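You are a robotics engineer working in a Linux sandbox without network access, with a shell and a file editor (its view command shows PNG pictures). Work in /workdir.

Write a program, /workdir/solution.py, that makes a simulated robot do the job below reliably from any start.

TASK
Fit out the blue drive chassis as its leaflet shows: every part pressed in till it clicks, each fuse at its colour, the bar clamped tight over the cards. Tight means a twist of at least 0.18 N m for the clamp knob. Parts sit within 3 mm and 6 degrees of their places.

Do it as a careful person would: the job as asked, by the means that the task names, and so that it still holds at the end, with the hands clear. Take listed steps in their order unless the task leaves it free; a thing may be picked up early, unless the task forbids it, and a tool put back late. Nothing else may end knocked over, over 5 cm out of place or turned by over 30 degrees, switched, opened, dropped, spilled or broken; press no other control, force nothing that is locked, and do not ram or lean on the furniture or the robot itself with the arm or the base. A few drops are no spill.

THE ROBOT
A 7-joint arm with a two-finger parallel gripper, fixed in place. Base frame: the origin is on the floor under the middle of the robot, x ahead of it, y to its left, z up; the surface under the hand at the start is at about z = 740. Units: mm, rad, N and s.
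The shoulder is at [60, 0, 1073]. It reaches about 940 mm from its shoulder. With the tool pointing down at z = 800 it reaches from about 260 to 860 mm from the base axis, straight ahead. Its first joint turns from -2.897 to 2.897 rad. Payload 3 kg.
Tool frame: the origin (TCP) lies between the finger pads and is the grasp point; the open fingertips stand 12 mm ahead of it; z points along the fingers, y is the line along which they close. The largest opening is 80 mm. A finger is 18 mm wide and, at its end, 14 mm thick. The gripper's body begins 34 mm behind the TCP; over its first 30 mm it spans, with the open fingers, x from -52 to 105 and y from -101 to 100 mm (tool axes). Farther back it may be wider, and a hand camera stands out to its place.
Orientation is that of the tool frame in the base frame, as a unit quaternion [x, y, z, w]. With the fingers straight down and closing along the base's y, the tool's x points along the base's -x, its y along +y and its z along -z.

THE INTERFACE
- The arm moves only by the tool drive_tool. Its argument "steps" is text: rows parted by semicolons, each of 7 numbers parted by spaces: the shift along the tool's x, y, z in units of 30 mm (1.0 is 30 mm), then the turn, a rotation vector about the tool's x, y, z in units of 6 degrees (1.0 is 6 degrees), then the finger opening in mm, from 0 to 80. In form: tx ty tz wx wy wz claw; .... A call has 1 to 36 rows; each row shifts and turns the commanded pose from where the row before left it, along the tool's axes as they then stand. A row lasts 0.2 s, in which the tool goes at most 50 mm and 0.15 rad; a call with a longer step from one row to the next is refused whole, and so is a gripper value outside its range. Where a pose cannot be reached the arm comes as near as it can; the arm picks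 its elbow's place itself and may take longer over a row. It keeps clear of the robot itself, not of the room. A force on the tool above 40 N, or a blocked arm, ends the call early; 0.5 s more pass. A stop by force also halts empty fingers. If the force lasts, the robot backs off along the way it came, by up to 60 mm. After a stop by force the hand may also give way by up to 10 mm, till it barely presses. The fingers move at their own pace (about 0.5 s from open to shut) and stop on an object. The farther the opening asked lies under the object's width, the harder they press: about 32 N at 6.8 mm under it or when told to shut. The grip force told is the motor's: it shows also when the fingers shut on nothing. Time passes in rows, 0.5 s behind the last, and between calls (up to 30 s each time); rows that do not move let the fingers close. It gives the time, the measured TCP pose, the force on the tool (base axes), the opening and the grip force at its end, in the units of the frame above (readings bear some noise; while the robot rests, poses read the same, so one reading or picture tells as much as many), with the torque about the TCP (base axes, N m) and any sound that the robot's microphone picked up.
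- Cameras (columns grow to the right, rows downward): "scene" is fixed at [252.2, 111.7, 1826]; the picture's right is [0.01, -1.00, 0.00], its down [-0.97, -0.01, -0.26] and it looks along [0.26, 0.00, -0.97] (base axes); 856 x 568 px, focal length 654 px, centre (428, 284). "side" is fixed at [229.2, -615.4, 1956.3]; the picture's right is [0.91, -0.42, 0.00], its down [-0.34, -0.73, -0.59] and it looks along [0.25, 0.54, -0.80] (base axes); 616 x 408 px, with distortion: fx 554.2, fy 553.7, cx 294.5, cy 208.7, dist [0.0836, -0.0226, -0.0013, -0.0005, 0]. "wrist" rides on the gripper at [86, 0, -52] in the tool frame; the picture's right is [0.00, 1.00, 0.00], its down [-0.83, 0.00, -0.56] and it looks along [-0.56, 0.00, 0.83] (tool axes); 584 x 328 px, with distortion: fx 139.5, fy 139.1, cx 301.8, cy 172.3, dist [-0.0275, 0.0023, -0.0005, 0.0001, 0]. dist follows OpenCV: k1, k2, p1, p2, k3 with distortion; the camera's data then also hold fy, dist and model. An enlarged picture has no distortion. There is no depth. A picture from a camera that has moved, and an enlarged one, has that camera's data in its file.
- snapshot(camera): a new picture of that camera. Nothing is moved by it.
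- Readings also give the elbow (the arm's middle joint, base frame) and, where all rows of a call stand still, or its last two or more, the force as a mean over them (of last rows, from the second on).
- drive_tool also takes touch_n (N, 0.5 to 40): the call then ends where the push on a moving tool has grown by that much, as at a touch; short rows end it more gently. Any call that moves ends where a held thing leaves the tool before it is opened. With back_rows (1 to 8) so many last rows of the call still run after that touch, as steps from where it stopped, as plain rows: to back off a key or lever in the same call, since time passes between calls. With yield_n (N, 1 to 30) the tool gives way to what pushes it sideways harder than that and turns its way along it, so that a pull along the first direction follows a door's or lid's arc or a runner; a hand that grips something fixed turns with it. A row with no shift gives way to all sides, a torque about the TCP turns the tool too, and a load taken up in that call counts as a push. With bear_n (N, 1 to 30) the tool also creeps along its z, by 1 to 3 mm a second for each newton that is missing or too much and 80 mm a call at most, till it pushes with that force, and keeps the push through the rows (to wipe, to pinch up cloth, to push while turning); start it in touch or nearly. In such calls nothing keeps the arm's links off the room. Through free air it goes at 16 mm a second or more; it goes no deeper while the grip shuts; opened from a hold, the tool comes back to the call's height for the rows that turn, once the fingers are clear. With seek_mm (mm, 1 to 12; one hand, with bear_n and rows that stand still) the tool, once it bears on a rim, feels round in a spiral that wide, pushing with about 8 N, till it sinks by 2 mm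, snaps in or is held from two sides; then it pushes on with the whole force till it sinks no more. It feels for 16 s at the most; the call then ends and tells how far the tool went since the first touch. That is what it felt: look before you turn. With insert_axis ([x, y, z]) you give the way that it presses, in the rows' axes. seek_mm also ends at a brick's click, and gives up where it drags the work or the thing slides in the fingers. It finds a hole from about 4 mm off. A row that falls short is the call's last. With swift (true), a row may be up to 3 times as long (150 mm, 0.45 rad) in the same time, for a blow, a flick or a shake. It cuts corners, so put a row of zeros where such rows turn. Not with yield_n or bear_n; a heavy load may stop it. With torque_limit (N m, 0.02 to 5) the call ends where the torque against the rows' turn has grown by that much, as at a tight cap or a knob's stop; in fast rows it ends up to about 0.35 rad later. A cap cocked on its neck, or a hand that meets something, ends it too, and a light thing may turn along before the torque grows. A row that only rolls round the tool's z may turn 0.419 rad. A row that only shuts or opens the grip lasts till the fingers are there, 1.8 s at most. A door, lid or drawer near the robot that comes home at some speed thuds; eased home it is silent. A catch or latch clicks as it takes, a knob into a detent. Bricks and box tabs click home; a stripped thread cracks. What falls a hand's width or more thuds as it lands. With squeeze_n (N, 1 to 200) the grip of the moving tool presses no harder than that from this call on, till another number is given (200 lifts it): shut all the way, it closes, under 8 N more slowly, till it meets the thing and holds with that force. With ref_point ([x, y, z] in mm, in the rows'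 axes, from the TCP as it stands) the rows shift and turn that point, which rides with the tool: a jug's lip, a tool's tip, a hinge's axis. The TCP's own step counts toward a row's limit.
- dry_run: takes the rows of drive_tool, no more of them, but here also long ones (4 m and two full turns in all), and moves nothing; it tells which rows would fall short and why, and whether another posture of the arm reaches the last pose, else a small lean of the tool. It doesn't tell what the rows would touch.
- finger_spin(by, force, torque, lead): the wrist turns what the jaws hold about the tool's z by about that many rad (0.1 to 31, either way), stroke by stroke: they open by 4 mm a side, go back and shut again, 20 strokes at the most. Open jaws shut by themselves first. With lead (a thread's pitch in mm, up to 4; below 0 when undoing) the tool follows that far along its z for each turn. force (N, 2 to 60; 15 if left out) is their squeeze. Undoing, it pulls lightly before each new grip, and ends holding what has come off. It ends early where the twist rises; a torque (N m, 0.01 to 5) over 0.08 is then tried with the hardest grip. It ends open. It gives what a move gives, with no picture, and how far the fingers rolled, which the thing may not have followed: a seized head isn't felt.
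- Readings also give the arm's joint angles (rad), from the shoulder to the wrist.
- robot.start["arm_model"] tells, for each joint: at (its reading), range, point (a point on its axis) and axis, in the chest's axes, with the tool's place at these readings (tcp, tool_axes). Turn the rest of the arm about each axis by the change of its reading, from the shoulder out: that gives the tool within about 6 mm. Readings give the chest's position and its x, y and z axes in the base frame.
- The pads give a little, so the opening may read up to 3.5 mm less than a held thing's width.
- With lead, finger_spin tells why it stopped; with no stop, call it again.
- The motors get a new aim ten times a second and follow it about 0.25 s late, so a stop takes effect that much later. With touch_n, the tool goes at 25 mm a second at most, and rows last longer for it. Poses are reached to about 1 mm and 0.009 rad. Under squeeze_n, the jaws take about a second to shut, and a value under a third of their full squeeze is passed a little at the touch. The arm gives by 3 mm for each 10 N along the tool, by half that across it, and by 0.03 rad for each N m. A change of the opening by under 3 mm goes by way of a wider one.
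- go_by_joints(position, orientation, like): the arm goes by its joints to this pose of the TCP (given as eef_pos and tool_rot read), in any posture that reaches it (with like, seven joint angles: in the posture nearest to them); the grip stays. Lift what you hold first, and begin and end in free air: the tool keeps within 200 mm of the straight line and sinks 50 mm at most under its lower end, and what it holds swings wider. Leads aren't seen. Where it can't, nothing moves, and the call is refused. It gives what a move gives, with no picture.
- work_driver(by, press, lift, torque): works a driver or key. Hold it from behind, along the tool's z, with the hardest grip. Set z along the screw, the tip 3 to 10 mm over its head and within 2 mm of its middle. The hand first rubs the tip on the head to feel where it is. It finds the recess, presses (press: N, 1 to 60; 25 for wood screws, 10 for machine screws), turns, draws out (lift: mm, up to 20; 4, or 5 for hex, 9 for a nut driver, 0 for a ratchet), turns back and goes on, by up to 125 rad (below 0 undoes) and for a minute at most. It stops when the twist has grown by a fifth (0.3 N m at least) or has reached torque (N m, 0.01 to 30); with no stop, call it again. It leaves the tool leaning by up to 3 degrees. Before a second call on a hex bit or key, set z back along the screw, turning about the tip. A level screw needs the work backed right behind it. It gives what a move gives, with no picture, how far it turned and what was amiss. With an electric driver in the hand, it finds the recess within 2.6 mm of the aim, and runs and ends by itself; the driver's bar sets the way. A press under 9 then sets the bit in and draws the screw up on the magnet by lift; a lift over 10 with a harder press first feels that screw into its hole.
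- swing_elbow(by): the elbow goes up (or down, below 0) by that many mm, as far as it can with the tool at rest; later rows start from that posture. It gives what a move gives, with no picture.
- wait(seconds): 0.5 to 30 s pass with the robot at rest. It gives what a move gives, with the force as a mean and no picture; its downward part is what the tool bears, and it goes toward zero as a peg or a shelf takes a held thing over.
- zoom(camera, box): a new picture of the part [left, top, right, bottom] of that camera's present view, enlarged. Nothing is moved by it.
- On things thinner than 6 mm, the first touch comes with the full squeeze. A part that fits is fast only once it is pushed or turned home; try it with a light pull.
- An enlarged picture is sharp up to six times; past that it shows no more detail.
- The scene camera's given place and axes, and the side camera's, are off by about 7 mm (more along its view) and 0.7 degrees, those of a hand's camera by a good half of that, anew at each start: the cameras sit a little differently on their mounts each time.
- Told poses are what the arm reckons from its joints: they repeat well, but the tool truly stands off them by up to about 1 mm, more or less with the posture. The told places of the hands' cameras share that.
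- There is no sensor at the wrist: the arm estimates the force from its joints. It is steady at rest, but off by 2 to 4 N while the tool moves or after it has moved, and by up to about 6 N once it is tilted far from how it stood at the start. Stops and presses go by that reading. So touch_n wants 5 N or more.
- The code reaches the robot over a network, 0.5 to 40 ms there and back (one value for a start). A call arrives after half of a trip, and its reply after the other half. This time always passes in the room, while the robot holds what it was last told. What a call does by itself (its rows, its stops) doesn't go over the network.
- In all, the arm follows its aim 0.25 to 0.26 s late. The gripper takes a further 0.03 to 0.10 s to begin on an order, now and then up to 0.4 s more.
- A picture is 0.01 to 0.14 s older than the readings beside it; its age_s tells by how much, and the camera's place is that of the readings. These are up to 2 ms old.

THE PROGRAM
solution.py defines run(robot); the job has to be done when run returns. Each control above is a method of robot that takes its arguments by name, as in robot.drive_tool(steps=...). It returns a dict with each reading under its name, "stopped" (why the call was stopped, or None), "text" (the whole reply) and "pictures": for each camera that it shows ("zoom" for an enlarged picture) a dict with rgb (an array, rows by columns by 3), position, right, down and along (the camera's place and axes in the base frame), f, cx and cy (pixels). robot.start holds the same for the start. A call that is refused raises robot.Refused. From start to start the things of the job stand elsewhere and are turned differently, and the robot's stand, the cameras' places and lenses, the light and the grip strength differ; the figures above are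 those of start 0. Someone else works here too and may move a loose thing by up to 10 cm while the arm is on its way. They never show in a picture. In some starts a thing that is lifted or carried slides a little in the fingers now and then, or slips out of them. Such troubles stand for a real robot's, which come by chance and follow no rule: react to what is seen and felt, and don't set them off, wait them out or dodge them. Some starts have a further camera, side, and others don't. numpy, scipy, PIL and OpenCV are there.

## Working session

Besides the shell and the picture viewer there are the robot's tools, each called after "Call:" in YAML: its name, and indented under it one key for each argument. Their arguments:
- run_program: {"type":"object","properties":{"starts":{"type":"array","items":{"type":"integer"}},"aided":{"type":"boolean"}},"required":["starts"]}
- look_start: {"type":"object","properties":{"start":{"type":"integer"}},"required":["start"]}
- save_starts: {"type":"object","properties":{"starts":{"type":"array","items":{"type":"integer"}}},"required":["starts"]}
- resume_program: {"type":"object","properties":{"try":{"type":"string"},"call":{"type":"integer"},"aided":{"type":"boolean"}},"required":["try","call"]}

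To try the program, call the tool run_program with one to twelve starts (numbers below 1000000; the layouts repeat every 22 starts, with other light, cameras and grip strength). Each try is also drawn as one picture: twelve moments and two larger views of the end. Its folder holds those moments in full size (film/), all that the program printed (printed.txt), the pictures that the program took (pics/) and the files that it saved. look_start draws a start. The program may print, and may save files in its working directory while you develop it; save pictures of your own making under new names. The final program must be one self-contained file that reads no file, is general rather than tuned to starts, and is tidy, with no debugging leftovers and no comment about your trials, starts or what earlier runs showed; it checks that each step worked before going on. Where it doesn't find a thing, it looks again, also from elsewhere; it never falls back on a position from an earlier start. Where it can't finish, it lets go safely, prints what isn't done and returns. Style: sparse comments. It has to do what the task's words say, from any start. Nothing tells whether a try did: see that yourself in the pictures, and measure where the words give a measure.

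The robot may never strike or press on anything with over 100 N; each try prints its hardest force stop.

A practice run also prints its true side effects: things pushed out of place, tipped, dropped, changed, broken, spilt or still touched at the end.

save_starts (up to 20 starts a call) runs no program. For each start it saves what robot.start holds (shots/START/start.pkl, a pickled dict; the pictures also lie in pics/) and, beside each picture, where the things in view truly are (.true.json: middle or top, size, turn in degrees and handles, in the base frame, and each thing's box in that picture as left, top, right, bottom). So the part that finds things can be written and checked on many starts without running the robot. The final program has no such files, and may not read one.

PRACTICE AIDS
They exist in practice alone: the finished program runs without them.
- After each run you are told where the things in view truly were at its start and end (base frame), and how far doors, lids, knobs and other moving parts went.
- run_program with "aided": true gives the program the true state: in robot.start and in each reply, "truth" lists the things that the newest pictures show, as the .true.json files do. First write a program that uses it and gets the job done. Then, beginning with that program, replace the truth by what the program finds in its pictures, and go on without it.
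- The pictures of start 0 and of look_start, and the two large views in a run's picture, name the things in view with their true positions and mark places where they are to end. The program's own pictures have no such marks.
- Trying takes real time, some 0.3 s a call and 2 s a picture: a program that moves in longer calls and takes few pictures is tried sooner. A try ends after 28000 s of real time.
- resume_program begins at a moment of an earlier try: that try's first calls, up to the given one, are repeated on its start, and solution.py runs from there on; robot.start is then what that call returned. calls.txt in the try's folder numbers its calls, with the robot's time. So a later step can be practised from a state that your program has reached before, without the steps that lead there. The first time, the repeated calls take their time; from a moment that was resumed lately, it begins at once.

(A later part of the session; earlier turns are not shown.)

```bash
cd /workdir; cat src/30_vision.py src/40_finding.py src/45_ground.py
```

```text
# ---------------------------------------------------------------- pictures

HUES = {"green": (127, 24, .2), "yellow": (47, 9, .45), "orange": (23, 7, .5), "red": (3, 10, .4), "blue": (220, 18, .35)}


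class Picture:
    """One picture, with its camera's pose (x right, y down, z along the view)."""

    def __init__(self, data):
        self.rgb = np.ascontiguousarray(data["rgb"])
        self.size = np.array(self.rgb.shape[1::-1])
        self.f = data["f"]
        self.centre = np.array([data["cx"], data["cy"]]) - .5
        self.bend = data["dist"][:2] if data.get("dist") is not None else (0, 0)
        axes = np.column_stack([data["right"], data["down"], data["along"]])
        self.told = pose(Rotation.from_matrix(axes).as_matrix(), data["position"])
        self.T = self.told
        self.hand, self.masks = [], {}

    @property
    def eye(self):
        return self.T[:3, 3]

    def pixels(self, local):
        flat = local[..., :2] / np.maximum(local[..., 2:], 1e-3)
        if self.bend[0]:
            r2 = np.minimum((flat ** 2).sum(-1, keepdims=True), 9)
            flat = flat * (1 + self.bend[0] * r2 + self.bend[1] * r2 ** 2)
        return flat * self.f + self.centre

    def project(self, points):
        return self.pixels((points - self.eye) @ self.T[:3, :3])

    def inside(self, pixels, border=0):
        return ((pixels >= border) & (pixels <= self.size - 1 - border)).all(-1)

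    def scale(self, point):
        """Pixels per mm at the point."""
        return self.f / max((point - self.eye) @ self.T[:3, 2], 1.)

    def shows(self, point, radius):
        return self.inside(self.project(point), radius * self.scale(point))

    def read(self, image, points):
        return sample(image, self.project(points))

    @cached_property
    def smooth(self):
        return cv2.GaussianBlur(np.sqrt(self.rgb.astype(np.float32) + 8), (0, 0), .9)

    @cached_property
    def tones(self):
        """Hue, saturation and brightness, with the table as the measure of grey."""
        rgb = cv2.GaussianBlur(self.rgb.astype(np.float32) + 1, (0, 0), .7)
        some, cast = rgb[::4, ::4].reshape(-1, 3), np.ones(3)
        for limit in (.3, .15, .08):
            paleness = np.ptp(some / cast, axis=1) / some.max(1) + (some.mean(1) < 50)
            grey = some[paleness <= max(limit, np.percentile(paleness, 3))]
            cast = np.median(grey / grey.mean(1, keepdims=True), 0)
        white = (cast * np.percentile(grey.mean(1), 60)).astype(np.float32)
        return cv2.split(cv2.cvtColor(rgb / white, cv2.COLOR_RGB2HSV))

    def mask(self, *colours):
        """How surely (0 to 1) each pixel has one of the colours."""
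        hue, saturation, value = self.tones
        for colour in set(colours) - set(self.masks):
            if colour == "dark":
                sure = np.minimum((.66 - value) / .2, (.3 - saturation) / .1)
            else:
                middle, width, least = HUES[colour]
                off = abs((hue - middle + 180) % 360 - 180)
                sure = np.minimum(np.minimum(2.5 - 2 * off / width, 2 * saturation / least - 1.3), value / .1 - 1.2)
            self.masks[colour] = np.clip(sure, 0, 1)
        return np.max([self.masks[colour] for colour in colours], 0)

    def edge_profiles(self, pixels, normals, reach):
        """Edge strength across each expected edge, in half pixels from -reach to reach."""
        steps = np.arange(-reach - 1, reach + 1.01, .5)
        line = pixels[:, None] + normals[:, None] * steps[:, None]
        along = normals[:, None, ::-1] * (1, -1)
        tone = sum(sample(self.smooth, line + k * along) for k in (-3, -1.5, 0, 1.5, 3)) / 5
        return steps[1:-1], norm(tone[:, 2:] - tone[:, :-2], axis=2)

    def nearest_edges(self, pixels, normals, reach):
        steps, strength = self.edge_profiles(pixels, normals, reach)
        inner = strength[:, 1:-1]
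        peaks = (inner >= strength[:, 2:]) & (inner > strength[:, :-2])
        merit = np.sqrt(inner) * peaks * np.exp(-.5 * (steps[1:-1] / (.7 * reach)) ** 2)
        i, j = np.arange(len(pixels)), merit.argmax(1) + 1
        a, b, c = strength[i, j - 1], strength[i, j], strength[i, j + 1]
        found = merit.max(1) > 0
        offset = steps[j] + found * .25 * (a - c) / np.minimum(a - 2 * b + c, -1e-6)
        return offset, b * found


def sample(image, pixels):
    pixels = np.asarray(pixels, np.float32)
    table = pixels.reshape(-1, pixels.shape[-2], 2)
    values = cv2.remap(image, table, None, cv2.INTER_LINEAR, borderMode=cv2.BORDER_REPLICATE)
    return values.reshape(pixels.shape[:-1] + image.shape[2:])


def grid(x0, x1, y0, y1, step, level=0.):
    xs, ys = np.meshgrid(np.arange(x0, x1, step), np.arange(y0, y1, step), indexing="ij")
    return np.stack([xs, ys, np.full(xs.shape, level)], -1).astype(np.float32)


def visible_edges(shape, T, picture, others=()):
    """The shape's edge points in view, with their pixels and their normals in the picture."""
    camera = inv(T) @ picture.T
    eye = camera[:3, 3]
    points, along = shape.edges_from(eye)
    local = (points - eye) @ camera[:3, :3]
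    keep = np.flatnonzero(picture.inside(picture.pixels(local), 4) & (local[:, 2] > 10))
    keep = keep[first_hit(shape.solids, eye, points[keep] - eye, .5) > 1]
    keep = keep[first_hit([*others, *picture.hand], picture.eye, apply(T, points[keep]) - picture.eye) > 1]
    pixels = picture.pixels(local[keep])
    tangent = unit(picture.pixels(local[keep] + .1 * along[keep] @ camera[:3, :3]) - pixels)
    return points[keep], pixels, tangent[:, ::-1] * (-1, 1)


def edge_equations(shape, T, picture, reach, others=()):
    """How far each edge lies off, and how that changes with the shape's and the camera's pose."""
    points, pixels, normals = visible_edges(shape, T, picture, others)
    if len(points) < 3:
        return np.zeros(0), np.zeros((0, 12))
    camera = inv(T) @ picture.T
    local = (points - camera[:3, 3]) @ camera[:3, :3]
    span = reach * picture.f / np.median(local[:, 2])
    offset, strength = picture.nearest_edges(pixels, normals, max(2, round(span)))
    slope = np.column_stack([normals, -(normals * local[:, :2]).sum(1) / local[:, 2]])
    slope *= picture.f / local[:, 2:]
    own = slope @ camera[:3, :3].T
    rates = np.hstack([own, np.cross(points, own), -slope, -np.cross(local, slope)])
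    found, noise = strength > .12, max(.5, span / 4)
    return offset[found] / noise, rates[found] / noise


def robust_step(offsets, rates, drift, spread, tolerance=1.):
    """The change that fits the edges best, given how far from the prior the pose already is."""
    step, prior = np.zeros(len(drift)), 1 / np.asarray(spread) ** 2
    for scale in np.r_[np.geomspace(tolerance, 1, 4), 1, 1, 1, 1]:
        weight = .1 / (1 + ((offsets - rates @ step) / scale) ** 2) ** 1.5
        normal = rates.T @ (rates * weight[:, None]) + np.diag(prior)
        step = np.linalg.solve(normal, rates.T @ (weight * offsets) - prior * drift)
    return step


def fit(shape, T, pictures, spread, reaches=(2.5, 1.5, 1, .7), others=()):
    """Refines a pose on the edges in the pictures; spread is its doubt in mm and rad, in its own axes.

    Several pictures may each be off by a little. Returns the pose, and the pose as each one shows it.
    """
    first, count = T, len(pictures)
    play, doubt = np.zeros((count, 3)), np.r_[spread, np.full(3 * count, .6 if count > 1 else .01)]
    for reach in reaches:
        offsets, rates = [], []
        for i, picture in enumerate(pictures):
            offset, rate = edge_equations(shape, T @ shift(*play[i]), picture, reach, others)
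            offsets.append(offset)
            rates.append(np.hstack([rate[:, :6], np.kron(np.eye(count)[i], rate[:, :3])]))
        drift = np.r_[untwist(inv(first) @ T), play.ravel()]
        step = robust_step(np.concatenate(offsets), np.concatenate(rates), drift, doubt)
        T, play = T @ twist(step[:6]), play + step[6:].reshape(-1, 3)
    return T, [T @ shift(*own) for own in play]


def support(shape, T, picture, others=()):
    """For each edge point in view, how well (0 to 1) the picture bears it out."""
    points, pixels, normals = visible_edges(shape, T, picture, others)
    if len(points) < 3:
        return np.zeros(0)
    slack = max(.8, .4 * picture.scale(apply(T, points.mean(0))))
    offset, strength = picture.nearest_edges(pixels, normals, round(2.5 * slack))
    return np.exp(-.5 * (offset / slack) ** 2) * np.clip(strength / .2 - .4, 0, 1)


def agreement(shape, poses, pictures, others=()):
    marks = np.concatenate([support(shape, T, picture, others) for T, picture in zip(poses, pictures)])
    return marks.sum() / (len(marks) + 15)


def slide_onto(shape, T, picture, reach, others=()):
    """Shifts a pose on the level, by up to reach, to where its edges fit best."""
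    points, pixels, normals = visible_edges(shape, T, picture, others)
    if len(points) < 3:
        return T
    points = apply(T, points)
    scale = picture.scale(points.mean(0))
    steps, strength = picture.edge_profiles(pixels, normals, round(1.5 * reach * scale))
    strength = ndimage.gaussian_filter1d(np.minimum(strength, .8), max(.7 * scale, 1), axis=1)
    rates = np.array([((picture.project(points + axis) - pixels) * normals).sum(1) for axis in (X, Y)])
    moves = grid(-reach, reach + .1, -reach, reach + .1, max(.5, reach / 15)).reshape(-1, 3)
    index = np.clip(((moves[:, :2] @ rates - steps[0]) * 2).round().astype(int), 0, len(steps) - 1)
    return shift(*moves[strength[np.arange(len(points)), index].sum(1).argmax()]) @ T


def best_match(features, template, points, yaws):
    """Slides a template, turned to each yaw, over features that were read at a grid of points."""
    best, step = (-np.inf, None), points[1, 0, 0] - points[0, 0, 0]
    for yaw in yaws:
        patch = template(yaw, step).astype(np.float32)
        half = len(patch) // 2
        padded = cv2.copyMakeBorder(features, half, half, half, half, cv2.BORDER_CONSTANT)
        _, score, _, (j, i) = cv2.minMaxLoc(cv2.matchTemplate(padded, patch, cv2.TM_CCORR))
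        if score > best[0]:
            best = (score, shift(*points[i, j]) @ turn(Z, yaw))
    return best


def chassis_template(yaw, step):
    half = step * int(190 / step)
    x, y, _ = np.moveaxis(grid(-half, half + .1, -half, half + .1, step) @ turn(Z, yaw)[:3, :3], -1, 0)
    rim = np.maximum(abs(x) - 98, abs(y) - 150)
    labels = (abs(x + 22) < 10) & (abs(y - 98) < 40)
    fittings = (abs(x - CAGE_X) < 45) & (abs(y) < 78) | (abs(x - ROW_X) < 17) | labels
    green = 1. * ((rim < -8) & ~fittings) - ((rim > 4) & (rim < 25))
    blue = 1.5 * (abs(rim) < 8) - .3 * (rim < -15)
    return np.dstack([green, blue, 6. * labels]) * step ** 2


def spot_chassis(picture, points, yaws):
    """The chassis by its colours: a blue rim round a green board with warm labels."""
    colours = picture.read(picture.rgb, points) * picture.inside(picture.project(points))[..., None]
    r, g, b = np.moveaxis(colours.astype(np.float32), -1, 0)
    total = r + g + b + 30
    features = [8 * (g - np.maximum(r, b)) / total, 8 * (b - np.maximum(r, g)) / total, 4 * (r - b) / total - .5]
    return best_match(np.clip(np.dstack(features), 0, 1), chassis_template, points, yaws)


def calibrate(pictures, frame, lens):
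    """Fits the chassis frame and the hand camera's mounting error to pictures of the chassis.

    Each picture's pose has to be right within a few mm; all are then set from the result.
    """
    first = frame
    spread = np.r_[30, 30, 10, .002, .002, .1, 4, 4, 5, .008, .008, .008]
    for reach in (2, 1.5, 1, .7, .7):
        offsets, rates = [], []
        for picture in pictures:
            offset, rate = edge_equations(CHASSIS, np.eye(4), picture, reach)
            reckoned = inv(frame) @ picture.told @ lens
            offsets.append(offset + rate[:, 6:] @ untwist(inv(reckoned) @ picture.T))
            rates.append(rate)
        drift = np.r_[untwist(inv(first) @ frame), untwist(lens)]
        drift[3:5] = swing(frame[2, :3], Z)[:2]
        step = robust_step(np.concatenate(offsets), np.concatenate(rates), drift, spread, 20 if reach == 2 else 1)
        frame, lens = frame @ twist(step[:6]), lens @ twist(step[6:])
        for picture in pictures:
            picture.T = inv(frame) @ picture.told @ lens
    return frame, lens


# ---------------------------------------------------------------- finding things

FAR = 2000.


def disc(radius):
    return cv2.getStructuringElement(cv2.MORPH_ELLIPSE, (2 * int(round(radius)) + 1,) * 2)


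def edge_map(pictures, points):
    """Edges that the pictures agree on at a level grid of points, as doubled directions."""
    total, count = 0, 0
    for picture in pictures:
        tone = picture.read(picture.smooth, points)
        dx, dy = (cv2.Sobel(tone, cv2.CV_32F, *order) / 8 for order in ((0, 1), (1, 0)))
        doubled = np.dstack([(dx * dx - dy * dy).sum(2), 2 * (dx * dy).sum(2)])
        seen = picture.inside(picture.project(points), 3)[..., None]
        total, count = total + seen * doubled / (norm(doubled, axis=2, keepdims=True) + .03), count + seen
    return (total / (count + .5)).astype(np.float32)


def spot_flat(shape, level, pictures, points, yaws):
    """The place of a flat thing, by the edges of its top."""
    spots, along, first, second, _ = shape.samples
    on_top = spots[:, 2] > spots[:, 2].max() - .5

    def template(yaw, step):
        half = int(norm(spots, axis=1).max() / step) + 4
        patch = np.zeros((2 * half + 1, 2 * half + 1, 2), np.float32)
        i, j, _ = (apply(turn(Z, yaw), spots[on_top]) / step + half).round().astype(int).T
        x, y, _ = apply(turn(Z, yaw), along[on_top]).T
        np.add.at(patch, (i, j), -np.column_stack([x * x - y * y, 2 * x * y]))
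        return cv2.GaussianBlur(patch, (0, 0), 1)

    edges = edge_map(pictures, points * (1, 1, 0) + level * Z)
    edges[CHASSIS.solids[2].outside(points * (1, 1, 0)) < 6] = 0
    _, T = best_match(edges, template, points * (1, 1, 0), yaws)
    return shift(z=level - spots[:, 2].max()) @ T


def clue_maps(kind, point, picture, others):
    """Round a point of a picture: how well each pixel suits an outline, an inner edge or the inside."""
    half = int(norm(kind.shape.corners - kind.middle, axis=1).max()) + 28
    scale, centre = picture.scale(point), picture.project(point)
    pixels = (centre + scale * grid(-half, half + 1, -half, half + 1, 1)[..., :2]).astype(np.float32)
    blur = max(.45 * scale, .1)
    tone = sample(cv2.GaussianBlur(picture.smooth, (0, 0), blur), pixels)
    colour = cv2.morphologyEx(sample(cv2.GaussianBlur(picture.mask(*kind.colours), (0, 0), blur), pixels), cv2.MORPH_CLOSE, disc(3))
    rays = np.dstack([(pixels - picture.centre) / picture.f, np.ones(pixels.shape[:2])]) @ picture.T[:3, :3].T
    depth = first_hit([*others, *picture.hand], picture.eye, rays.reshape(-1, 3)).reshape(pixels.shape[:2])
    hidden = (depth < picture.f / scale - 6) | ~picture.inside(pixels)
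    slopes = [cv2.Sobel(tone, cv2.CV_32F, *order) / 8 for order in ((0, 1), (1, 0))]
    rims, inner = [], []
    for x, y in ring(0, 0, 1, 16):
        edge = norm(x * slopes[0] + y * slopes[1], axis=2)
        edge = cv2.GaussianBlur(edge / (edge + .2), (0, 0), 1)
        inside, outside = (ndimage.shift(colour, (way * x, way * y), order=1, mode="nearest") for way in (2, -2))
        rims.append(.7 * edge + .6 * inside - .4 * outside)
        inner.append(.4 * edge + .6 * colour)
    maps = np.array(rims + inner + [.6 * colour])
    maps[:, hidden] = .35
    return maps, centre, scale


def rough_poses(kind, point, pictures, others, floors):
    """The poses near a point that suit the pictures best: some upright, some lying, some leaning."""
    attitudes = kind.attitudes
    spots, along, first, second = (np.einsum("nij,pj->npi", attitudes[:, :3, :3], v) for v in kind.outline)
    heights = apply(attitudes, kind.middle)[:, 2]
    views = []
    for picture in pictures:
        maps, centre, scale = clue_maps(kind, point, picture, others)
        sight, size = unit(picture.eye - point), maps.shape[1]
        flat = np.array([picture.project(point + axis) - centre for axis in (X, Y, Z)]) / scale
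        a, b = first @ sight, second @ sight
        normal = (along @ flat)[..., ::-1] * (1, -1)
        normal *= np.sign((normal * ((first + second) @ flat)).sum(-1, keepdims=True))
        layer = (np.arctan2(normal[..., 1], normal[..., 0]) * 8 / np.pi).round().astype(int) % 16
        layer = np.where(a * b < 0, layer, np.where(a > 0, layer + 16, 32))
        weight = np.where(a * b < 0, 1, .35).astype(np.float32)
        cells = ((picture.project(point + spots) - centre) / scale).round().astype(int) + size // 2
        views.append((maps.ravel(), (layer * size + cells[..., 0]) * size + cells[..., 1], weight / weight.sum(1)[:, None], flat, size))

    def rate(which, places):
        total = 0
        for maps, index, weight, flat, size in views:
            moves = np.clip(((places - point) @ flat).round().astype(int), -25, 25) @ (size, 1)
            total += np.einsum("nmp,np->nm", maps.take(index[which, None] + moves[..., None], mode="clip"), weight[which])
        return total / len(views)

    around = grid(-12, 13, -12, 13, 3).reshape(-1, 3) + point * (1, 1, 0)
    around = np.concatenate([around + floor * Z for floor in floors])
    upright, level = attitudes[:, 2, 2] > .999, abs(attitudes[:, 2, :3]).max(1) > .999
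    poses = []
    for group, count in ((upright, 3), (level & ~upright, 6), (~level, 10)):
        which = np.flatnonzero(group)
        places = around + heights[which, None, None] * Z
        for step, kept in ((2, 200), (1.5, 100), (1, 50), (0, 50)):
            scores = rate(which, places)
            best = np.argsort(-scores.max(1))[:kept]
            which, found = which[best], places[best, scores[best].argmax(1)]
            places = found[:, None] + step * np.array(list(product((-1, 0, 1), repeat=3)))
        for i, place in zip(which, found):
            T = shift(*place - heights[i] * Z) @ attitudes[i]
            if len(poses) < count and not any(alike(kind, T, other) for other in poses):
                poses.append(T)
    return poses


def alike(kind, A, B):
    """Whether the body fills much the same space in both poses."""
    half = np.array(kind.size) / 2
    corners = apply(inv(A) @ B, kind.shape.solids[0].corners) - kind.middle
    return (abs(corners) - half).max() < 2.6


def paintwork(kind, poses, pictures, others):
    """Above zero where print and holes show as expected, below it where the faces look wrong."""
    total, count = 0, 20
    for T, picture in zip(poses, pictures):
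        points, normals, marked = kind.faces
        points, blockers = apply(T, points), [*others, *picture.hand, *kind.shape.placed(T)[1:]]
        seen = (unit(picture.eye - points) @ T[:3, :3] * normals).sum(1) > .35
        seen &= picture.inside(picture.project(points))
        seen[seen] = first_hit(blockers, picture.eye, points[seen] - picture.eye) > 1
        for normal in np.unique(normals[seen], axis=0):
            face = seen & (normals @ normal > 0)
            value = picture.read(picture.tones[2], points[face])
            foreign = np.clip(abs(np.log(value / np.median(value))) / .3 - .5, 0, 1)
            if kind.colours:
                missing = 1 - picture.read(picture.mask(*kind.colours), points[face])
                foreign = np.maximum(foreign, missing * (.4 if "dark" in kind.colours else 1))
            total += np.where(marked[face], 2 * (foreign - .25), -foreign).sum()
            count += face.sum()
    return total / count


def refine(kind, T, pictures, others, spread=(2, 2, 2, .12, .12, .12), reaches=(2.5, 1.8, 1.2, .8, .7)):
    """The part fitted from a near pose. Its merit is about 0.8 if it is right, and under 0.4 if not."""
    T, poses = fit(kind.shape, T, pictures, spread, reaches, others)
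    return Part(kind, T, agreement(kind.shape, poses, pictures, others) + paintwork(kind, poses, pictures, others))


def locate(kind, point, pictures, others, floors=(0,)):
    """The best pose for a part of this kind near the point, and its lead over the lookalikes."""
    def rank(part):
        misfit = abs(apply(part.T, kind.shape.corners)[:, 2].min() - np.array(floors)).min()
        return part.merit + .04 * (abs(part.T[2, :3]).max() > .997) - .03 * np.clip(misfit - 1.5, 0, 4)

    best = max((refine(kind, T, pictures, others) for T in rough_poses(kind, point, pictures, others, floors)), key=rank)
    flips = [refine(kind, best.T @ turned, pictures, others, reaches=(1.5, 1, .7)) for turned in kind.lookalikes]
    flips.sort(key=rank, reverse=True)
    return flips[0], rank(flips[0]) - rank(flips[1])


def depth_image(picture, solids):
    """For each pixel, the distance along the view to the nearest solid."""
    pixels = grid(.5, picture.size[0], .5, picture.size[1], 2)[..., :2].swapaxes(0, 1)
    rays = np.dstack([(pixels - picture.centre) / picture.f, np.ones(pixels.shape[:2])]) @ picture.T[:3, :3].T
    depth = np.minimum(first_hit([*solids, *picture.hand], picture.eye, rays.reshape(-1, 3)), FAR)
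    return cv2.resize(depth.reshape(pixels.shape[:2]).astype(np.float32), picture.size, interpolation=cv2.INTER_NEAREST)


def hull(pictures, images, depths, points):
    """At each point, the mean of the images over the pictures that see it, and how many do."""
    total, count = 0, 0
    for picture, image, depth in zip(pictures, images, depths):
        pixels = picture.project(points)
        seen = picture.inside(pixels, 2) & ((points - picture.eye) @ picture.T[:3, 2] < sample(depth, pixels) + 2)
        total, count = total + seen * sample(image, pixels), count + seen
    return total / np.maximum(count, 1), count


def blobs(colour, pictures, depths, area, levels):
    """Part-sized patches of a colour that the pictures agree on, as (strength, point), the best first."""
    images = []
    for picture in pictures:
        mask = picture.mask(colour)
        closed = cv2.morphologyEx(mask, cv2.MORPH_CLOSE, disc(3 * picture.f / picture.eye[2]))
        lettering = np.clip(closed - mask - .4, 0, 1) * (picture.tones[2] > .8) * (colour == "dark")
        images.append(closed + 2 * cv2.GaussianBlur(lettering, (0, 0), 2))
    layers = []
    for level in levels:
        mean, count = hull(pictures, images, depths, area + level * Z)
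        layers.append(cv2.GaussianBlur((mean ** 2 * np.minimum(count, 2) / 2).astype(np.float32), (0, 0), 1.7))
    layers = np.array(layers)
    flat = ndimage.gaussian_filter(layers.max(0) + layers.mean(0), 1) / 2
    strength, found = flat - 1.2 * ndimage.gaussian_filter(flat, 9), []
    while strength.max() > .1:
        i, j = np.unravel_index(strength.argmax(), strength.shape)
        found.append((strength[i, j], area[i, j] + Z * np.average(levels, weights=layers[:, i, j] ** 2)))
        strength[norm(area - area[i, j], axis=2) < 17] = 0
    return found


def clutter_map(pictures, solids, earlier):
    """Heights of what is neither bare table nor one of the solids; the earlier ones where it is not shown."""
    area = grid(*np.column_stack([Ground.CORNER, Ground.CORNER + Ground.SIZE]).ravel() + 1.5, 4)
    shaded = Ground(solids).under(area, 12) > 12
    shaded = cv2.dilate(shaded.astype(np.uint8), disc(3)) > 0
    vivid, odd, depths = [], [], []
    for picture in pictures:
        _, saturation, value = picture.tones
        for images, foreign in ((vivid, (saturation > .35) & (value > .3)), (odd, (saturation > .13) | (value < .4))):
            images.append(cv2.dilate(cv2.morphologyEx(foreign.astype(np.float32), cv2.MORPH_OPEN, disc(1)), disc(1)))
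        explained = cv2.erode(depth_image(picture, solids), disc(4 * picture.f / picture.eye[2]))
        depths.append(np.where(explained < FAR, 0, FAR).astype(np.float32))
    heights = np.zeros(area.shape[:2], np.float32)
    for level in range(2, 50, 5):
        (sure, count), (likely, _) = (hull(pictures, images, depths, area + level * Z) for images in (vivid, odd))
        heights[(np.where(shaded, sure, likely) > .8) & (count > 1)] = level + 4
    shown = sum(picture.inside(picture.project(area)) for picture in pictures)
    heights = np.where(shown < 2, np.minimum(earlier[::4, ::4], 55), heights)
    return cv2.resize(heights, Ground.SIZE[::-1], interpolation=cv2.INTER_NEAREST)


# ---------------------------------------------------------------- free room

class Ground:
    """A height map of what stands on the table, one cell to the mm, with widened copies."""
    CORNER, SIZE = np.array([-520, -720]), (960, 1360)
    MARGINS = (0, 1, 2, 3, 5, 8, 12)

    def __init__(self, solids, clutter=None):
        self.height = np.zeros(self.SIZE, np.float32) if clutter is None else clutter.copy()
        for solid in solids:
            self.raise_to(solid)

    def raise_to(self, solid):
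        low = np.maximum(np.floor(solid.corners.min(0)[:2] - self.CORNER), 0).astype(int)
        high = np.minimum(np.ceil(solid.corners.max(0)[:2] - self.CORNER) + 1, self.SIZE).astype(int)
        if (high <= low).any():
            return
        x, y = np.ogrid[low[0]:high[0], low[1]:high[1]]
        top, bottom = np.inf, -np.inf
        for (nx, ny, nz), offset in zip(solid.normals, solid.offsets):
            level = (offset + .01 - nx * (x + self.CORNER[0]) - ny * (y + self.CORNER[1])) / (nz or 1e-9)
            top, bottom = (np.minimum(top, level), bottom) if nz >= 0 else (top, np.maximum(bottom, level))
        window = self.height[low[0]:high[0], low[1]:high[1]]
        np.maximum(window, np.where(top >= bottom, top, 0), out=window, casting="unsafe")

    @cached_property
    def widened(self):
        maps, current = {0: self.height}, self.height
        for radius in range(1, self.MARGINS[-1] + 1):
            form = cv2.MORPH_RECT if radius % 5 in (2, 4) else cv2.MORPH_CROSS
            current = cv2.dilate(current, cv2.getStructuringElement(form, (3, 3)))
            if radius in self.MARGINS:
                maps[radius] = current
        return maps

    def cells(self, points):
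        index = np.clip((points[..., :2] - self.CORNER + .5).astype(int), 0, np.subtract(self.SIZE, 1))
        return index[..., 0] * self.SIZE[1] + index[..., 1]

    def under(self, points, margin=0):
        return (self.widened[margin] if margin else self.height).take(self.cells(points))

    def room(self, points, headroom):
        """For each set of points, the widest margin that it keeps; -1 where it touches."""
        cells, levels = self.cells(points), points[..., 2]
        room, clear = np.full(len(points), -1), np.arange(len(points))
        for margin in self.MARGINS:
            gaps = levels[clear] - self.widened[margin].take(cells[clear])
            clear = clear[gaps.min(-1) >= headroom(margin)]
            room[clear] = margin
        return room

    def finger_room(self, tools, opening):
        return self.room(apply(tools, finger_skin(round(opening))), lambda margin: .6)

    def palm_room(self, tools):
        return self.room(apply(tools, PALM_SKIN), lambda margin: margin)

    def hand_room(self, tools, opening, load=None):
        points = np.vstack([PALM_SKIN, finger_skin(round(opening))] + ([] if load is None else [load]))
        return self.room(apply(tools, points), lambda margin: margin)

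    def misses_ball(self, centre, radius):
        points = grid(-radius, radius, -radius, radius, 8).reshape(-1, 3) + centre
        spare = radius ** 2 - ((points - centre) ** 2).sum(1)
        return (self.under(points, 5) < centre[2] - np.sqrt(np.maximum(spare, 0)))[spare > 0].all()


@lru_cache(None)
def finger_skin(opening):
    solids = finger_shape(opening).solids
    return np.concatenate([solid.skin(step) for solid, step in zip(solids, (4.5, 9) * 2)])


PALM_SKIN = np.concatenate([solid.skin(16) for solid in PALM.solids])
PALM_SKIN = PALM_SKIN[(np.array([solid.outside(PALM_SKIN) for solid in PALM.solids]) > -1).all(0)]
```

```bash
cd /workdir; cat src/50_arm.py src/55_scene.py src/60_cell.py
```

```text
# ---------------------------------------------------------------- the arm

class Linkage:
    """The arm's joints, to foresee what it can reach and where its links will be."""

    def __init__(self, start):
        model = start["arm_model"]
        chest = pose(np.transpose(start["chest axes"]), start["chest position"])
        self.rest = np.array(model["at"])
        self.low, self.high = np.transpose(model["range"])
        self.points = apply(chest, model["point"])
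        self.axes = unit(np.array(model["axis"]) @ chest[:3, :3].T)
        self.tool = chest @ pose(Rotation.from_matrix(np.transpose(model["tool_axes"])).as_matrix(), model["tcp"])
        wrist = apply(inv(self.tool), self.points[5])
        self.wrist_depth, self.wrist_radius = -wrist[2], norm(wrist[:2])
        stretched = [self.forward(np.r_[self.rest[:3], bend, self.rest[4:]])[1] for bend in np.arange(.2, .9, .05)]
        self.reach = max(norm(points[5] - points[1]) for points in stretched)

    def slack(self, tools):
        """How much reach the arm has to spare, at best, in poses in the base frame."""
        way = apply(tools, -self.wrist_depth * Z) - self.points[1]
        along = (way * tools[:, :3, 2]).sum(1)
        return self.reach - np.hypot(along, np.sqrt((way ** 2).sum(1) - along ** 2) - self.wrist_radius)

    def forward(self, joints):
        turns = Rotation.from_rotvec(self.axes * (joints - self.rest)[:, None]).as_matrix()
        links = pose(turns, self.points - np.einsum("nij,nj->ni", turns, self.points))
        for i in range(1, 7):
            links[i] = links[i - 1] @ links[i]
        points = np.einsum("nij,nj->ni", links[:, :3, :3], self.points) + links[:, :3, 3]
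        return links[6] @ self.tool, points, np.einsum("nij,nj->ni", links[:, :3, :3], self.axes)

    def solve(self, target, joints=None, rounds=12):
        """Joint angles for a pose in the base frame, or None; with no joints given, elbow up."""
        centring = .3 if joints is None else 0
        if joints is None:
            azimuth = np.arctan2(target[1, 3], target[0, 3])
            roll = azimuth - np.radians(bearing(target)[1])
            roll = (roll + 1.25 * np.pi) % (2 * np.pi) - 1.25 * np.pi
            joints, rounds = np.array([azimuth, .5, 0, 1.7, 0, .9, roll]), 30
        for _ in range(rounds):
            tool, points, axes = self.forward(joints)
            error = np.r_[(target - tool)[:3, 3] / 300, untwist(target @ inv(tool))[3:]]
            if norm(error) < .002:
                return joints
            rates = np.vstack([np.cross(axes, tool[:3, 3] - points).T / 300, axes.T])
            back = rates.T @ inv(rates @ rates.T + 1e-3 * np.eye(6))
            wish = np.array([0, 0, -centring * joints[2], 0, 0, 0, 0])
            step = back @ error + min(1, 20 * norm(error)) * (wish - back @ rates @ wish)
            joints = joints + step * min(1, .4 / abs(step).max())
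            joints = np.clip(joints, self.low + (.08, .08, .08, .42, .08, .1, .1), self.high - .1)
        return None

    def balls(self, joints):
        """Centres and radii of spheres round the wrist and the forearm."""
        _, points, axes = self.forward(joints)
        places = [(0, 0, 62), (90, 0, 60), (85, 90, 52), (70, 170, 55), (0, 260, 68)]
        return [(points[5] + side * axes[5] - back * axes[4], radius) for side, back, radius in places]


def bearing(T):
    """A tool pose as its swing away from straight down and its yaw in degrees."""
    tilt = swing(-Z, T[:3, 2])
    return tilt, heading(-(spin(-tilt) @ T)[:3, 0])


def between(A, B, mm=42., degrees=7.5, long_way=False):
    """Poses from A (left out) to B, a row apart at the most."""
    (tilt_a, yaw_a), (tilt_b, yaw_b) = bearing(A), bearing(B)
    yaw = (yaw_b - yaw_a + 180) % 360 - 180
    yaw -= 360 * np.sign(yaw) * long_way
    way = (B - A)[:3, 3]
    count = int(max(norm(way) / mm, (abs(yaw) + np.degrees(norm(tilt_b - tilt_a))) / degrees)) + 1
    return [shift(*(A[:3, 3] + t * way)) @ spin(tilt_a + t * (tilt_b - tilt_a)) @ turn(Z, yaw_a + t * yaw) @ DOWN
            for t in np.arange(1, count + 1) / count]


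class Arm:
    """Drives the robot in the chassis frame and keeps track of the commanded pose."""

    def __init__(self, robot):
        self.robot, self.reading = robot, robot.start
        self.linkage = Linkage(robot.start)
        self.camera = Picture(robot.start["pictures"]["wrist"])
        self.frame, self.lens = np.eye(4), np.eye(4)
        self.aim = self.tool
        self.mount = inv(self.tool) @ self.camera.told
        self.opening = self.width
        self.snapped = False

    @property
    def tool(self):
        rotation = Rotation.from_quat(self.reading["tool_rot"]).as_matrix()
        return inv(self.frame) @ pose(rotation, self.reading["eef_pos"])

    @property
    def width(self):
        return self.reading["gripper_width"]

    @property
    def force(self):
        return np.array(self.reading["ft_force"])

    @property
    def joints(self):
        return np.array(self.reading["joint angles"])

    def set_frame(self, frame):
        self.aim = inv(frame) @ self.frame @ self.aim
        self.frame = frame

    def take(self, reply):
        self.reading = reply
        self.snapped |= any(sound in reply["text"] for sound in ("snap", "click"))
        extra = [l for l in reply["text"].split("\n") if not l.startswith(("time_s", "eef_pos", "tool_rot", "ft_", "mean force", "gripper_", "joint", "elbow", "chest"))]  #dbg
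        LOG.append(f"{reply['time_s']} {self.tool[:3, 3]} tilt {np.degrees(bearing(self.tool)[0][:2])} yaw {bearing(self.tool)[1]:.1f} err {(self.tool - self.aim)[:3, 3]} F {reply['ft_force']} w {self.width} {reply['gripper_force']} q {reply['joint angles']} {' '.join(extra)}")  #dbg
        return reply["stopped"]

    def drive(self, path, **options):
        """Goes through the poses, one row each, and tells why it stopped early, if it did."""
        for first in range(0, len(path), 36):
            start, rows = self.aim, []
            for target in path[first:first + 36]:
                step = untwist(inv(self.aim) @ target)
                rows.append([*step[:3] / 30, *np.degrees(step[3:]) / 6, self.opening])
                self.aim = target
            steps = ";".join(" ".join(f"{value:.5f}" for value in row) for row in rows)
            try:
                stopped = self.take(self.robot.drive_tool(steps=steps, **options))
            except self.robot.Refused as refusal:
                self.aim = start
                raise Trouble(f"a move was refused ({refusal})")
            if stopped:
                way = unit((self.aim - start)[:3, 3])
                on_line = shift(*way * (way @ (self.tool - self.aim)[:3, 3])) @ self.aim
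                self.aim = on_line if "row's line" in stopped else self.tool
                return stopped
        return None

    def resync(self):
        """In free air, draws the reckoned command towards the measured place."""
        self.aim = shift(*.35 * (self.tool - self.aim)[:3, 3]) @ self.aim

    def raise_elbow(self):
        with suppress(self.robot.Refused):
            self.take(self.robot.swing_elbow(by=150))

    def move(self, target, mm=42., **options):
        return self.drive(between(self.aim, target, mm), **options)

    def nudge(self, way, mm=42., **options):
        return self.move(shift(*way) @ self.aim, mm, **options)

    def grip(self, opening, **options):
        self.opening = float(np.clip(opening, 0, 80))
        return self.drive([self.aim] * 2, **options)

    def settle(self, target, tip=(0, 0, 0), within=.3, degrees=.5):
        """Brings a point of the tool exactly to its place, against the joints' friction."""
        for _ in range(7):
            miss = apply(target, tip) - apply(self.tool, tip)
            twisted = untwist(inv(self.tool) @ target)[3:]
            straight = np.degrees(norm(twisted)) < degrees
            if norm(miss * (1, 1, .5)) < within and straight:
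                return
            turned = self.aim if straight else self.aim @ shift(*tip) @ spin(.6 * twisted) @ inv(shift(*tip))
            if self.move(shift(*.6 * miss * min(1, 5 / norm(miss))) @ turned):
                return

    def photograph(self, point, zoom):
        """An enlarged picture of the hand camera, round a point."""
        self.camera.T = self.tool @ self.mount @ self.lens
        half = self.camera.size / 2 / zoom
        middle = np.clip(self.camera.project(np.asarray(point, float)), half, self.camera.size - half)
        box = [round(float(value), 1) for value in (*middle - half, *middle + half)]
        picture = Picture(self.robot.zoom(camera="wrist", box=box)["pictures"]["zoom"])
        picture.T = inv(self.frame) @ picture.told @ self.lens
        picture.tool = picture.T @ inv(self.mount @ self.lens)
        picture.hand = finger_shape(round(self.width)).placed(picture.tool) + PALM.placed(picture.tool)[:1]
        picture.number = len(SHOTS); SHOTS.append((picture.told, picture.T, picture.tool, self.width))  #dbg
        return picture


# ---------------------------------------------------------------- what is known of the table

def over_chassis(point):
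    return CHASSIS.solids[2].outside(point * (1, 1, 0) + Z) < 0


class Scene:
    """Fixtures, parts and clutter. Until they have been seen, generous bounds stand for them."""

    def __init__(self):
        self.fixtures = {"chassis": (CHASSIS, np.eye(4)), "wall": (WALL, np.eye(4)),
                         "leaflet": (LEAFLET, shift(100)), "other leaflet": (LEAFLET, shift(100, -690))}
        self.parts, self.pictures = [], []
        self.clutter = np.full(Ground.SIZE, 95, np.float32)
        self.grounds = {}

    def place_of(self, name):
        return self.fixtures[name][1] if name in self.fixtures else None

    def solids(self, *without):
        things = [*self.fixtures.values(), *((p.kind.shape, p.T) for p in self.parts if p not in without and p.grasp is None)]
        return [solid for shape, T in things for solid in shape.placed(T)]

    def around(self, point, *without, radius=170):
        """The solids that may hide something at the point."""
        return [solid for solid in self.solids(*without) if solid.outside(point) < radius]

    def ground(self, *without):
        solids = self.solids(*without)
        key = (sum(solid.corners.sum() for solid in solids), len(solids), self.clutter.sum())
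        if key not in self.grounds:
            self.grounds = dict([*self.grounds.items()][-2:] + [(key, Ground(solids, self.clutter))])
        return self.grounds[key]

    def floors(self, kind, point):
        """The levels at which a part near the point may rest."""
        floors = [0]
        for name, level in (("tray", TRAY_TOP), ("rack", RACK_TOP), ("chassis", BOARD_TOP)):
            if name in self.fixtures:
                shape, T = self.fixtures[name]
                outside = min(solid.outside(point * (1, 1, 0) + 3 * Z) for solid in shape.placed(T))
                if outside < (-2 if name == "chassis" else 8):
                    floors += [level, SOCKET_TOP if name == "chassis" else max(level - kind.sink, 0)]
        return floors

    def overlap(self, part):
        """How deep a part's body would reach into something else."""
        points = apply(part.T, part.kind.shape.solids[0].skin(5))
        return -min([points[:, 2].min()] + [solid.outside(points).min() for solid in self.around(part.middle, part, radius=40)])

    def in_sight(self, eyes, point):
        """For each eye, the share of a small disc round the point that it sees."""
        solids = self.around(point, *(part for part in self.parts if norm(part.middle - point) < 15))
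        spots = point + np.column_stack([ring(0, 0, 8, 6), np.full(6, 3)])
        return np.mean([first_hit(solids, spot, np.reshape(eyes, (-1, 3)) - spot) > 1 for spot in spots], 0)

    def views(self, point, most, least_scale=0.):
        """The closest pictures that show a point from different sides."""
        pictures = [p for p in self.pictures if p.scale(point) >= least_scale and p.shows(point, 20)]
        pictures.sort(key=lambda p: -p.scale(point))
        chosen = []
        for picture, share in zip(pictures, self.in_sight([p.eye for p in pictures], point)):
            apart = all(norm(swing(unit(picture.eye - point), unit(other.eye - point))) > .22 for other in chosen)
            if apart and share > .3 and first_hit(picture.hand, picture.eye, (point - picture.eye)[None])[0] > 1:
                chosen.append(picture)
        return chosen[:most]

    def find_fixtures(self):
        pictures, walls = self.pictures, CHASSIS.solids

        def settle_on(name, shape, guesses, least):
            T = max(guesses, key=lambda T: agreement(shape, [T] * len(pictures), pictures, walls))
            T, poses = fit(shape, T, pictures, (4, 4, .5, .003, .003, .03), (4, 3, 2, 1.5, 1), walls)
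            note(name, untwist(T) * (1, 1, 1, 57, 57, 57), agreement(shape, poses, pictures, walls))  #dbg
            if agreement(shape, poses, pictures, walls) > least:
                self.fixtures[name] = (shape, T)

        for name, ys in (("leaflet", (-30, 30)), ("other leaflet", (-750, -690))):
            seeing = [p for p in pictures if len(visible_edges(LEAFLET, shift(125, ys[1]), p, walls)[0]) > 60]
            guesses = [slide_onto(LEAFLET, shift(125, y), p, 35, walls) for p in seeing for y in ys]
            settle_on(name, LEAFLET, guesses + [shift(125, ys[1])], .45)
        tray = spot_flat(TRAY, TRAY_TOP, pictures, grid(-260, 240, -520, 420, 2), range(0, 360, 3))
        settle_on("tray", TRAY, [tray], .4)

    def spot_rack(self):
        """The rack's rough place, by its row of card handles."""
        pictures, area = self.pictures, grid(-400, 290, -520, 440, 2)
        depths = [depth_image(picture, self.solids()) for picture in pictures]
        handles = hull(pictures, [p.mask("red", "blue") for p in pictures], depths, area + 82 * Z)[0] ** 3

        def template(yaw, step):
            x, y, _ = np.moveaxis(grid(-90, 91, -90, 91, step) @ turn(Z, yaw)[:3, :3], -1, 0)
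            return (abs(x) < 20) * (abs(y) < 70) * (abs((y + 15) % RACK_PITCH - 15) < 6) - .3 * (abs(x) < 32) * (abs(y) < 80)

        return best_match(handles.astype(np.float32), template, area, range(-90, 90, 2))[1]

    def candidates(self, colour, near=None, radius=150):
        """Points at which a part of this colour may lie, the likeliest first."""
        area = grid(-420, 280, -520, 440, 3) if near is None else grid(-radius, radius, -radius, radius, 3) + near * (1, 1, 0)
        solids = self.solids()
        depths = [depth_image(picture, solids) for picture in self.pictures]
        found = blobs(colour, self.pictures, depths, area.astype(np.float32), (4, 11, 18, 25, 32, 39))
        leaflet = LEAFLET.placed(self.place_of("leaflet"))[0]
        found.sort(key=lambda blob: -blob[0] * (.3 if over_chassis(blob[1]) or leaflet.outside(blob[1]) < 7 else 1))
        return [point for _, point in found if min(solid.outside(point) for solid in solids) > -1]


# ---------------------------------------------------------------- getting about and looking

class Cell:
    """The arm in its surroundings: safe ways and good views."""

    def __init__(self, robot):
        self.arm = Arm(robot)
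        self.scene = Scene()
        self.load = None

    def can_hold(self, tool, ground, joints=None):
        """Joint angles at which the arm reaches the pose with its links clear, or None."""
        joints = self.arm.linkage.solve(self.arm.frame @ tool, joints)
        if joints is not None:
            back = inv(self.arm.frame)
            if all(ground.misses_ball(apply(back, centre), radius) for centre, radius in self.arm.linkage.balls(joints)):
                return joints
        return None

    def can_follow(self, path, ground):
        joints = self.arm.joints
        for tool in path:
            joints = self.can_hold(tool, ground, joints)
            if joints is None:
                return False
        return True

    def routes(self, start, target):
        """Ways from start to target as lists of corners, the lowest and straightest first."""
        lowest = min(start[2, 3], target[2, 3])
        for detour in (None, -40, -160):
            for level in np.arange(lowest, max(lowest + 1, 360), 20):
                a, b = (shift(z=max(0, level - T[2, 3])) @ T for T in (start, target))
                bends = [] if detour is None else [shift(min(0, detour - T[0, 3])) @ T for T in (a, b)]
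                yield [a, *bends, b]

    def travel(self, target, opening=None):
        """Rises, crosses clear of everything and comes down to the target."""
        arm, ground = self.arm, self.scene.ground()
        opening = arm.opening if opening is None else opening
        width = arm.width if self.load is not None else opening
        load = None if self.load is None else apply(inv(self.load.grasp), self.load.kind.skin)
        if abs(arm.joints[2]) > .35 and arm.aim[2, 3] > 90:
            arm.raise_elbow()
        for long_way in (False, True):
            tried = 0
            for corners in self.routes(arm.aim, target):
                legs = [(a, b, long_way and abs(bearing(a)[1] - bearing(b)[1]) > 1) for a, b in zip(corners, corners[1:])]
                swept = [T for a, b, around in legs for T in between(a, b, 20, 8, around)]
                if ground.hand_room(np.array([corners[0]] + swept), width, load).min() < 12:
                    continue
                rise = between(arm.aim, corners[0]) + [corners[0]] if corners[0][2, 3] > arm.aim[2, 3] + 1 else []
                cross = [T for a, b, around in legs for T in between(a, b, long_way=around)]
                sink = [corners[-1]] + between(corners[-1], target, 30) if corners[-1][2, 3] > target[2, 3] + 1 else []
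                tried += 1
                if tried % 4 == 1 and self.can_follow((rise + cross + sink)[::-2][::-1], ground):
                    if opening != arm.opening and rise:
                        self.follow(rise[:-1])
                        rise = []
                    arm.opening = opening
                    return self.follow(rise + cross + sink + [target] * 2)
        raise Trouble("no free way to a place")

    def follow(self, path, **options):
        stopped = self.arm.drive(path, **options)
        self.check_load()
        if stopped:
            raise Trouble(f"the arm was {stopped}")
        self.arm.resync()

    def check_load(self):
        if self.load is not None and self.arm.width < min(self.load.kind.size) - 4:
            raise Trouble(f"the {self.load.kind.name} slipped out of the fingers")

    def camera_pose(self, eye, rotation):
        tool = rotation.copy()
        tool[:3, 3] = eye - tool[:3, :3] @ self.arm.mount[:3, 3]
        return tool

    def viewpoints(self, point, distance, earlier, yaws):
        """Tool poses from which the hand camera sees the point, the best first."""
        ground, options = self.scene.ground(), []
        here, (_, yaw_now) = self.arm.aim[:3, 3], bearing(self.arm.aim)
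        backs = np.array([(x, y, np.sin(elevation)) for elevation, count in ((1.54, 1), (1.26, 8), (1, 12), (.77, 12))
                          for x, y in ring(0, 0, np.cos(elevation), count)])
        for back, share in zip(backs, self.scene.in_sight(point + distance * backs, point)):
            novelty = min([.6] + [norm(swing(back, unit(eye - point))) for eye in earlier])
            cost = -150 * share - 230 * novelty - 29 * np.arcsin(back[2])
            for yaw in yaws:
                upright = turn(Z, yaw) @ DOWN
                tilt = swing(upright[:3, :3] @ (-.31, 0, .95), -back)
                tilt *= max(0, 1 - .36 / norm(tilt))
                tool = self.camera_pose(point + distance * back, spin(tilt) @ upright)
                options.append((cost + 60 * norm(tilt) + .1 * abs(yaw - yaw_now) + .03 * norm(tool[:3, 3] - here), tool))
        for _, tool in sorted(options, key=lambda option: option[0]):
            if ground.hand_room(tool[None], 80)[0] >= 12 and self.can_hold(tool, ground) is not None:
                yield tool

    def look(self, point, distance=230, zoom=4, earlier=(), yaws=range(-90, 151, 30)):
        """A picture of the point, from another side than the earlier eyes."""
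        for _, tool in zip(range(4), self.viewpoints(point, distance, earlier, yaws)):
            with suppress(Trouble):
                self.travel(tool, 80)
                self.scene.pictures.append(self.arm.photograph(point, zoom))
                return self.scene.pictures[-1]
        return None

    def views(self, point, count=3, distance=230, zoom=4):
        """Close pictures of a point from several sides; takes those that are missing."""
        tried = []
        while len(tried) <= count:
            found = self.scene.views(point, count, 95 * zoom / distance)
            picture = len(found) < count and self.look(point, distance, zoom, tried + [p.eye for p in found])
            if not picture:
                break
            tried.append(picture.eye)
        return self.scene.views(point, count)

    def find_chassis(self):
        """Finds the chassis and calibrates the hand camera on it."""
        arm = self.arm
        level = grid(-200, 1100, -1100, 1100, 6, 755)
        pictures = [Picture(data) for data in arm.robot.start["pictures"].values()]
        _, rough = max((spot_chassis(p, level, range(-90, 91, 5)) for p in pictures), key=lambda match: match[0])
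        arm.set_frame(rough @ shift(z=-15))
        views = [((-190, 0, 330), 0, 0 * X, 2.5), ((-70, -200, 250), 90, 0 * X, 4), ((-140, -80, 230), 0, 25 * X, 4),
                 ((-210, 0, 210), 0, -25 * Y, 4), ((-140, 80, 230), 0, -25 * X, 4), ((-100, 160, 250), -70, 0 * X, 4)]
        pictures = []
        for eye, yaw, tilt, zoom in views:
            try:
                self.travel(self.camera_pose(eye, spin(np.radians(tilt)) @ turn(Z, yaw) @ DOWN), 80)
            except Trouble:
                continue
            picture = arm.photograph((-20, eye[1] / 6, 20), zoom)
            found = np.eye(4)
            if not pictures:
                score, found = spot_chassis(picture, grid(-250, 250, -300, 300, 2.5, 15), range(-12, 13))
                note("chassis", score, untwist(found))  #dbg
                found = found @ shift(z=-15)
            found = slide_onto(CHASSIS, found, picture, 12)
            found, _ = fit(CHASSIS, found, [picture], (5, 5, 5, .01, .01, .03), (4, 3, 2, 1.5))
            note("view", untwist(found) * (1, 1, 1, 57, 57, 57), support(CHASSIS, found, picture).mean())  #dbg
            picture.T = inv(found) @ picture.T
            pictures.append(picture)
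            frame, arm.lens = calibrate(pictures, arm.frame, arm.lens)
            arm.set_frame(frame)
            note("  frame", untwist(frame) * (1, 1, 1, 57.3, 57.3, 57.3), "lens", untwist(arm.lens) * (1, 1, 1, 100, 100, 100))  #dbg
        if len(pictures) < 4 or agreement(CHASSIS, [np.eye(4)] * len(pictures), pictures) < .3:
            raise Trouble("the chassis was not found")
        self.scene.pictures = pictures
```

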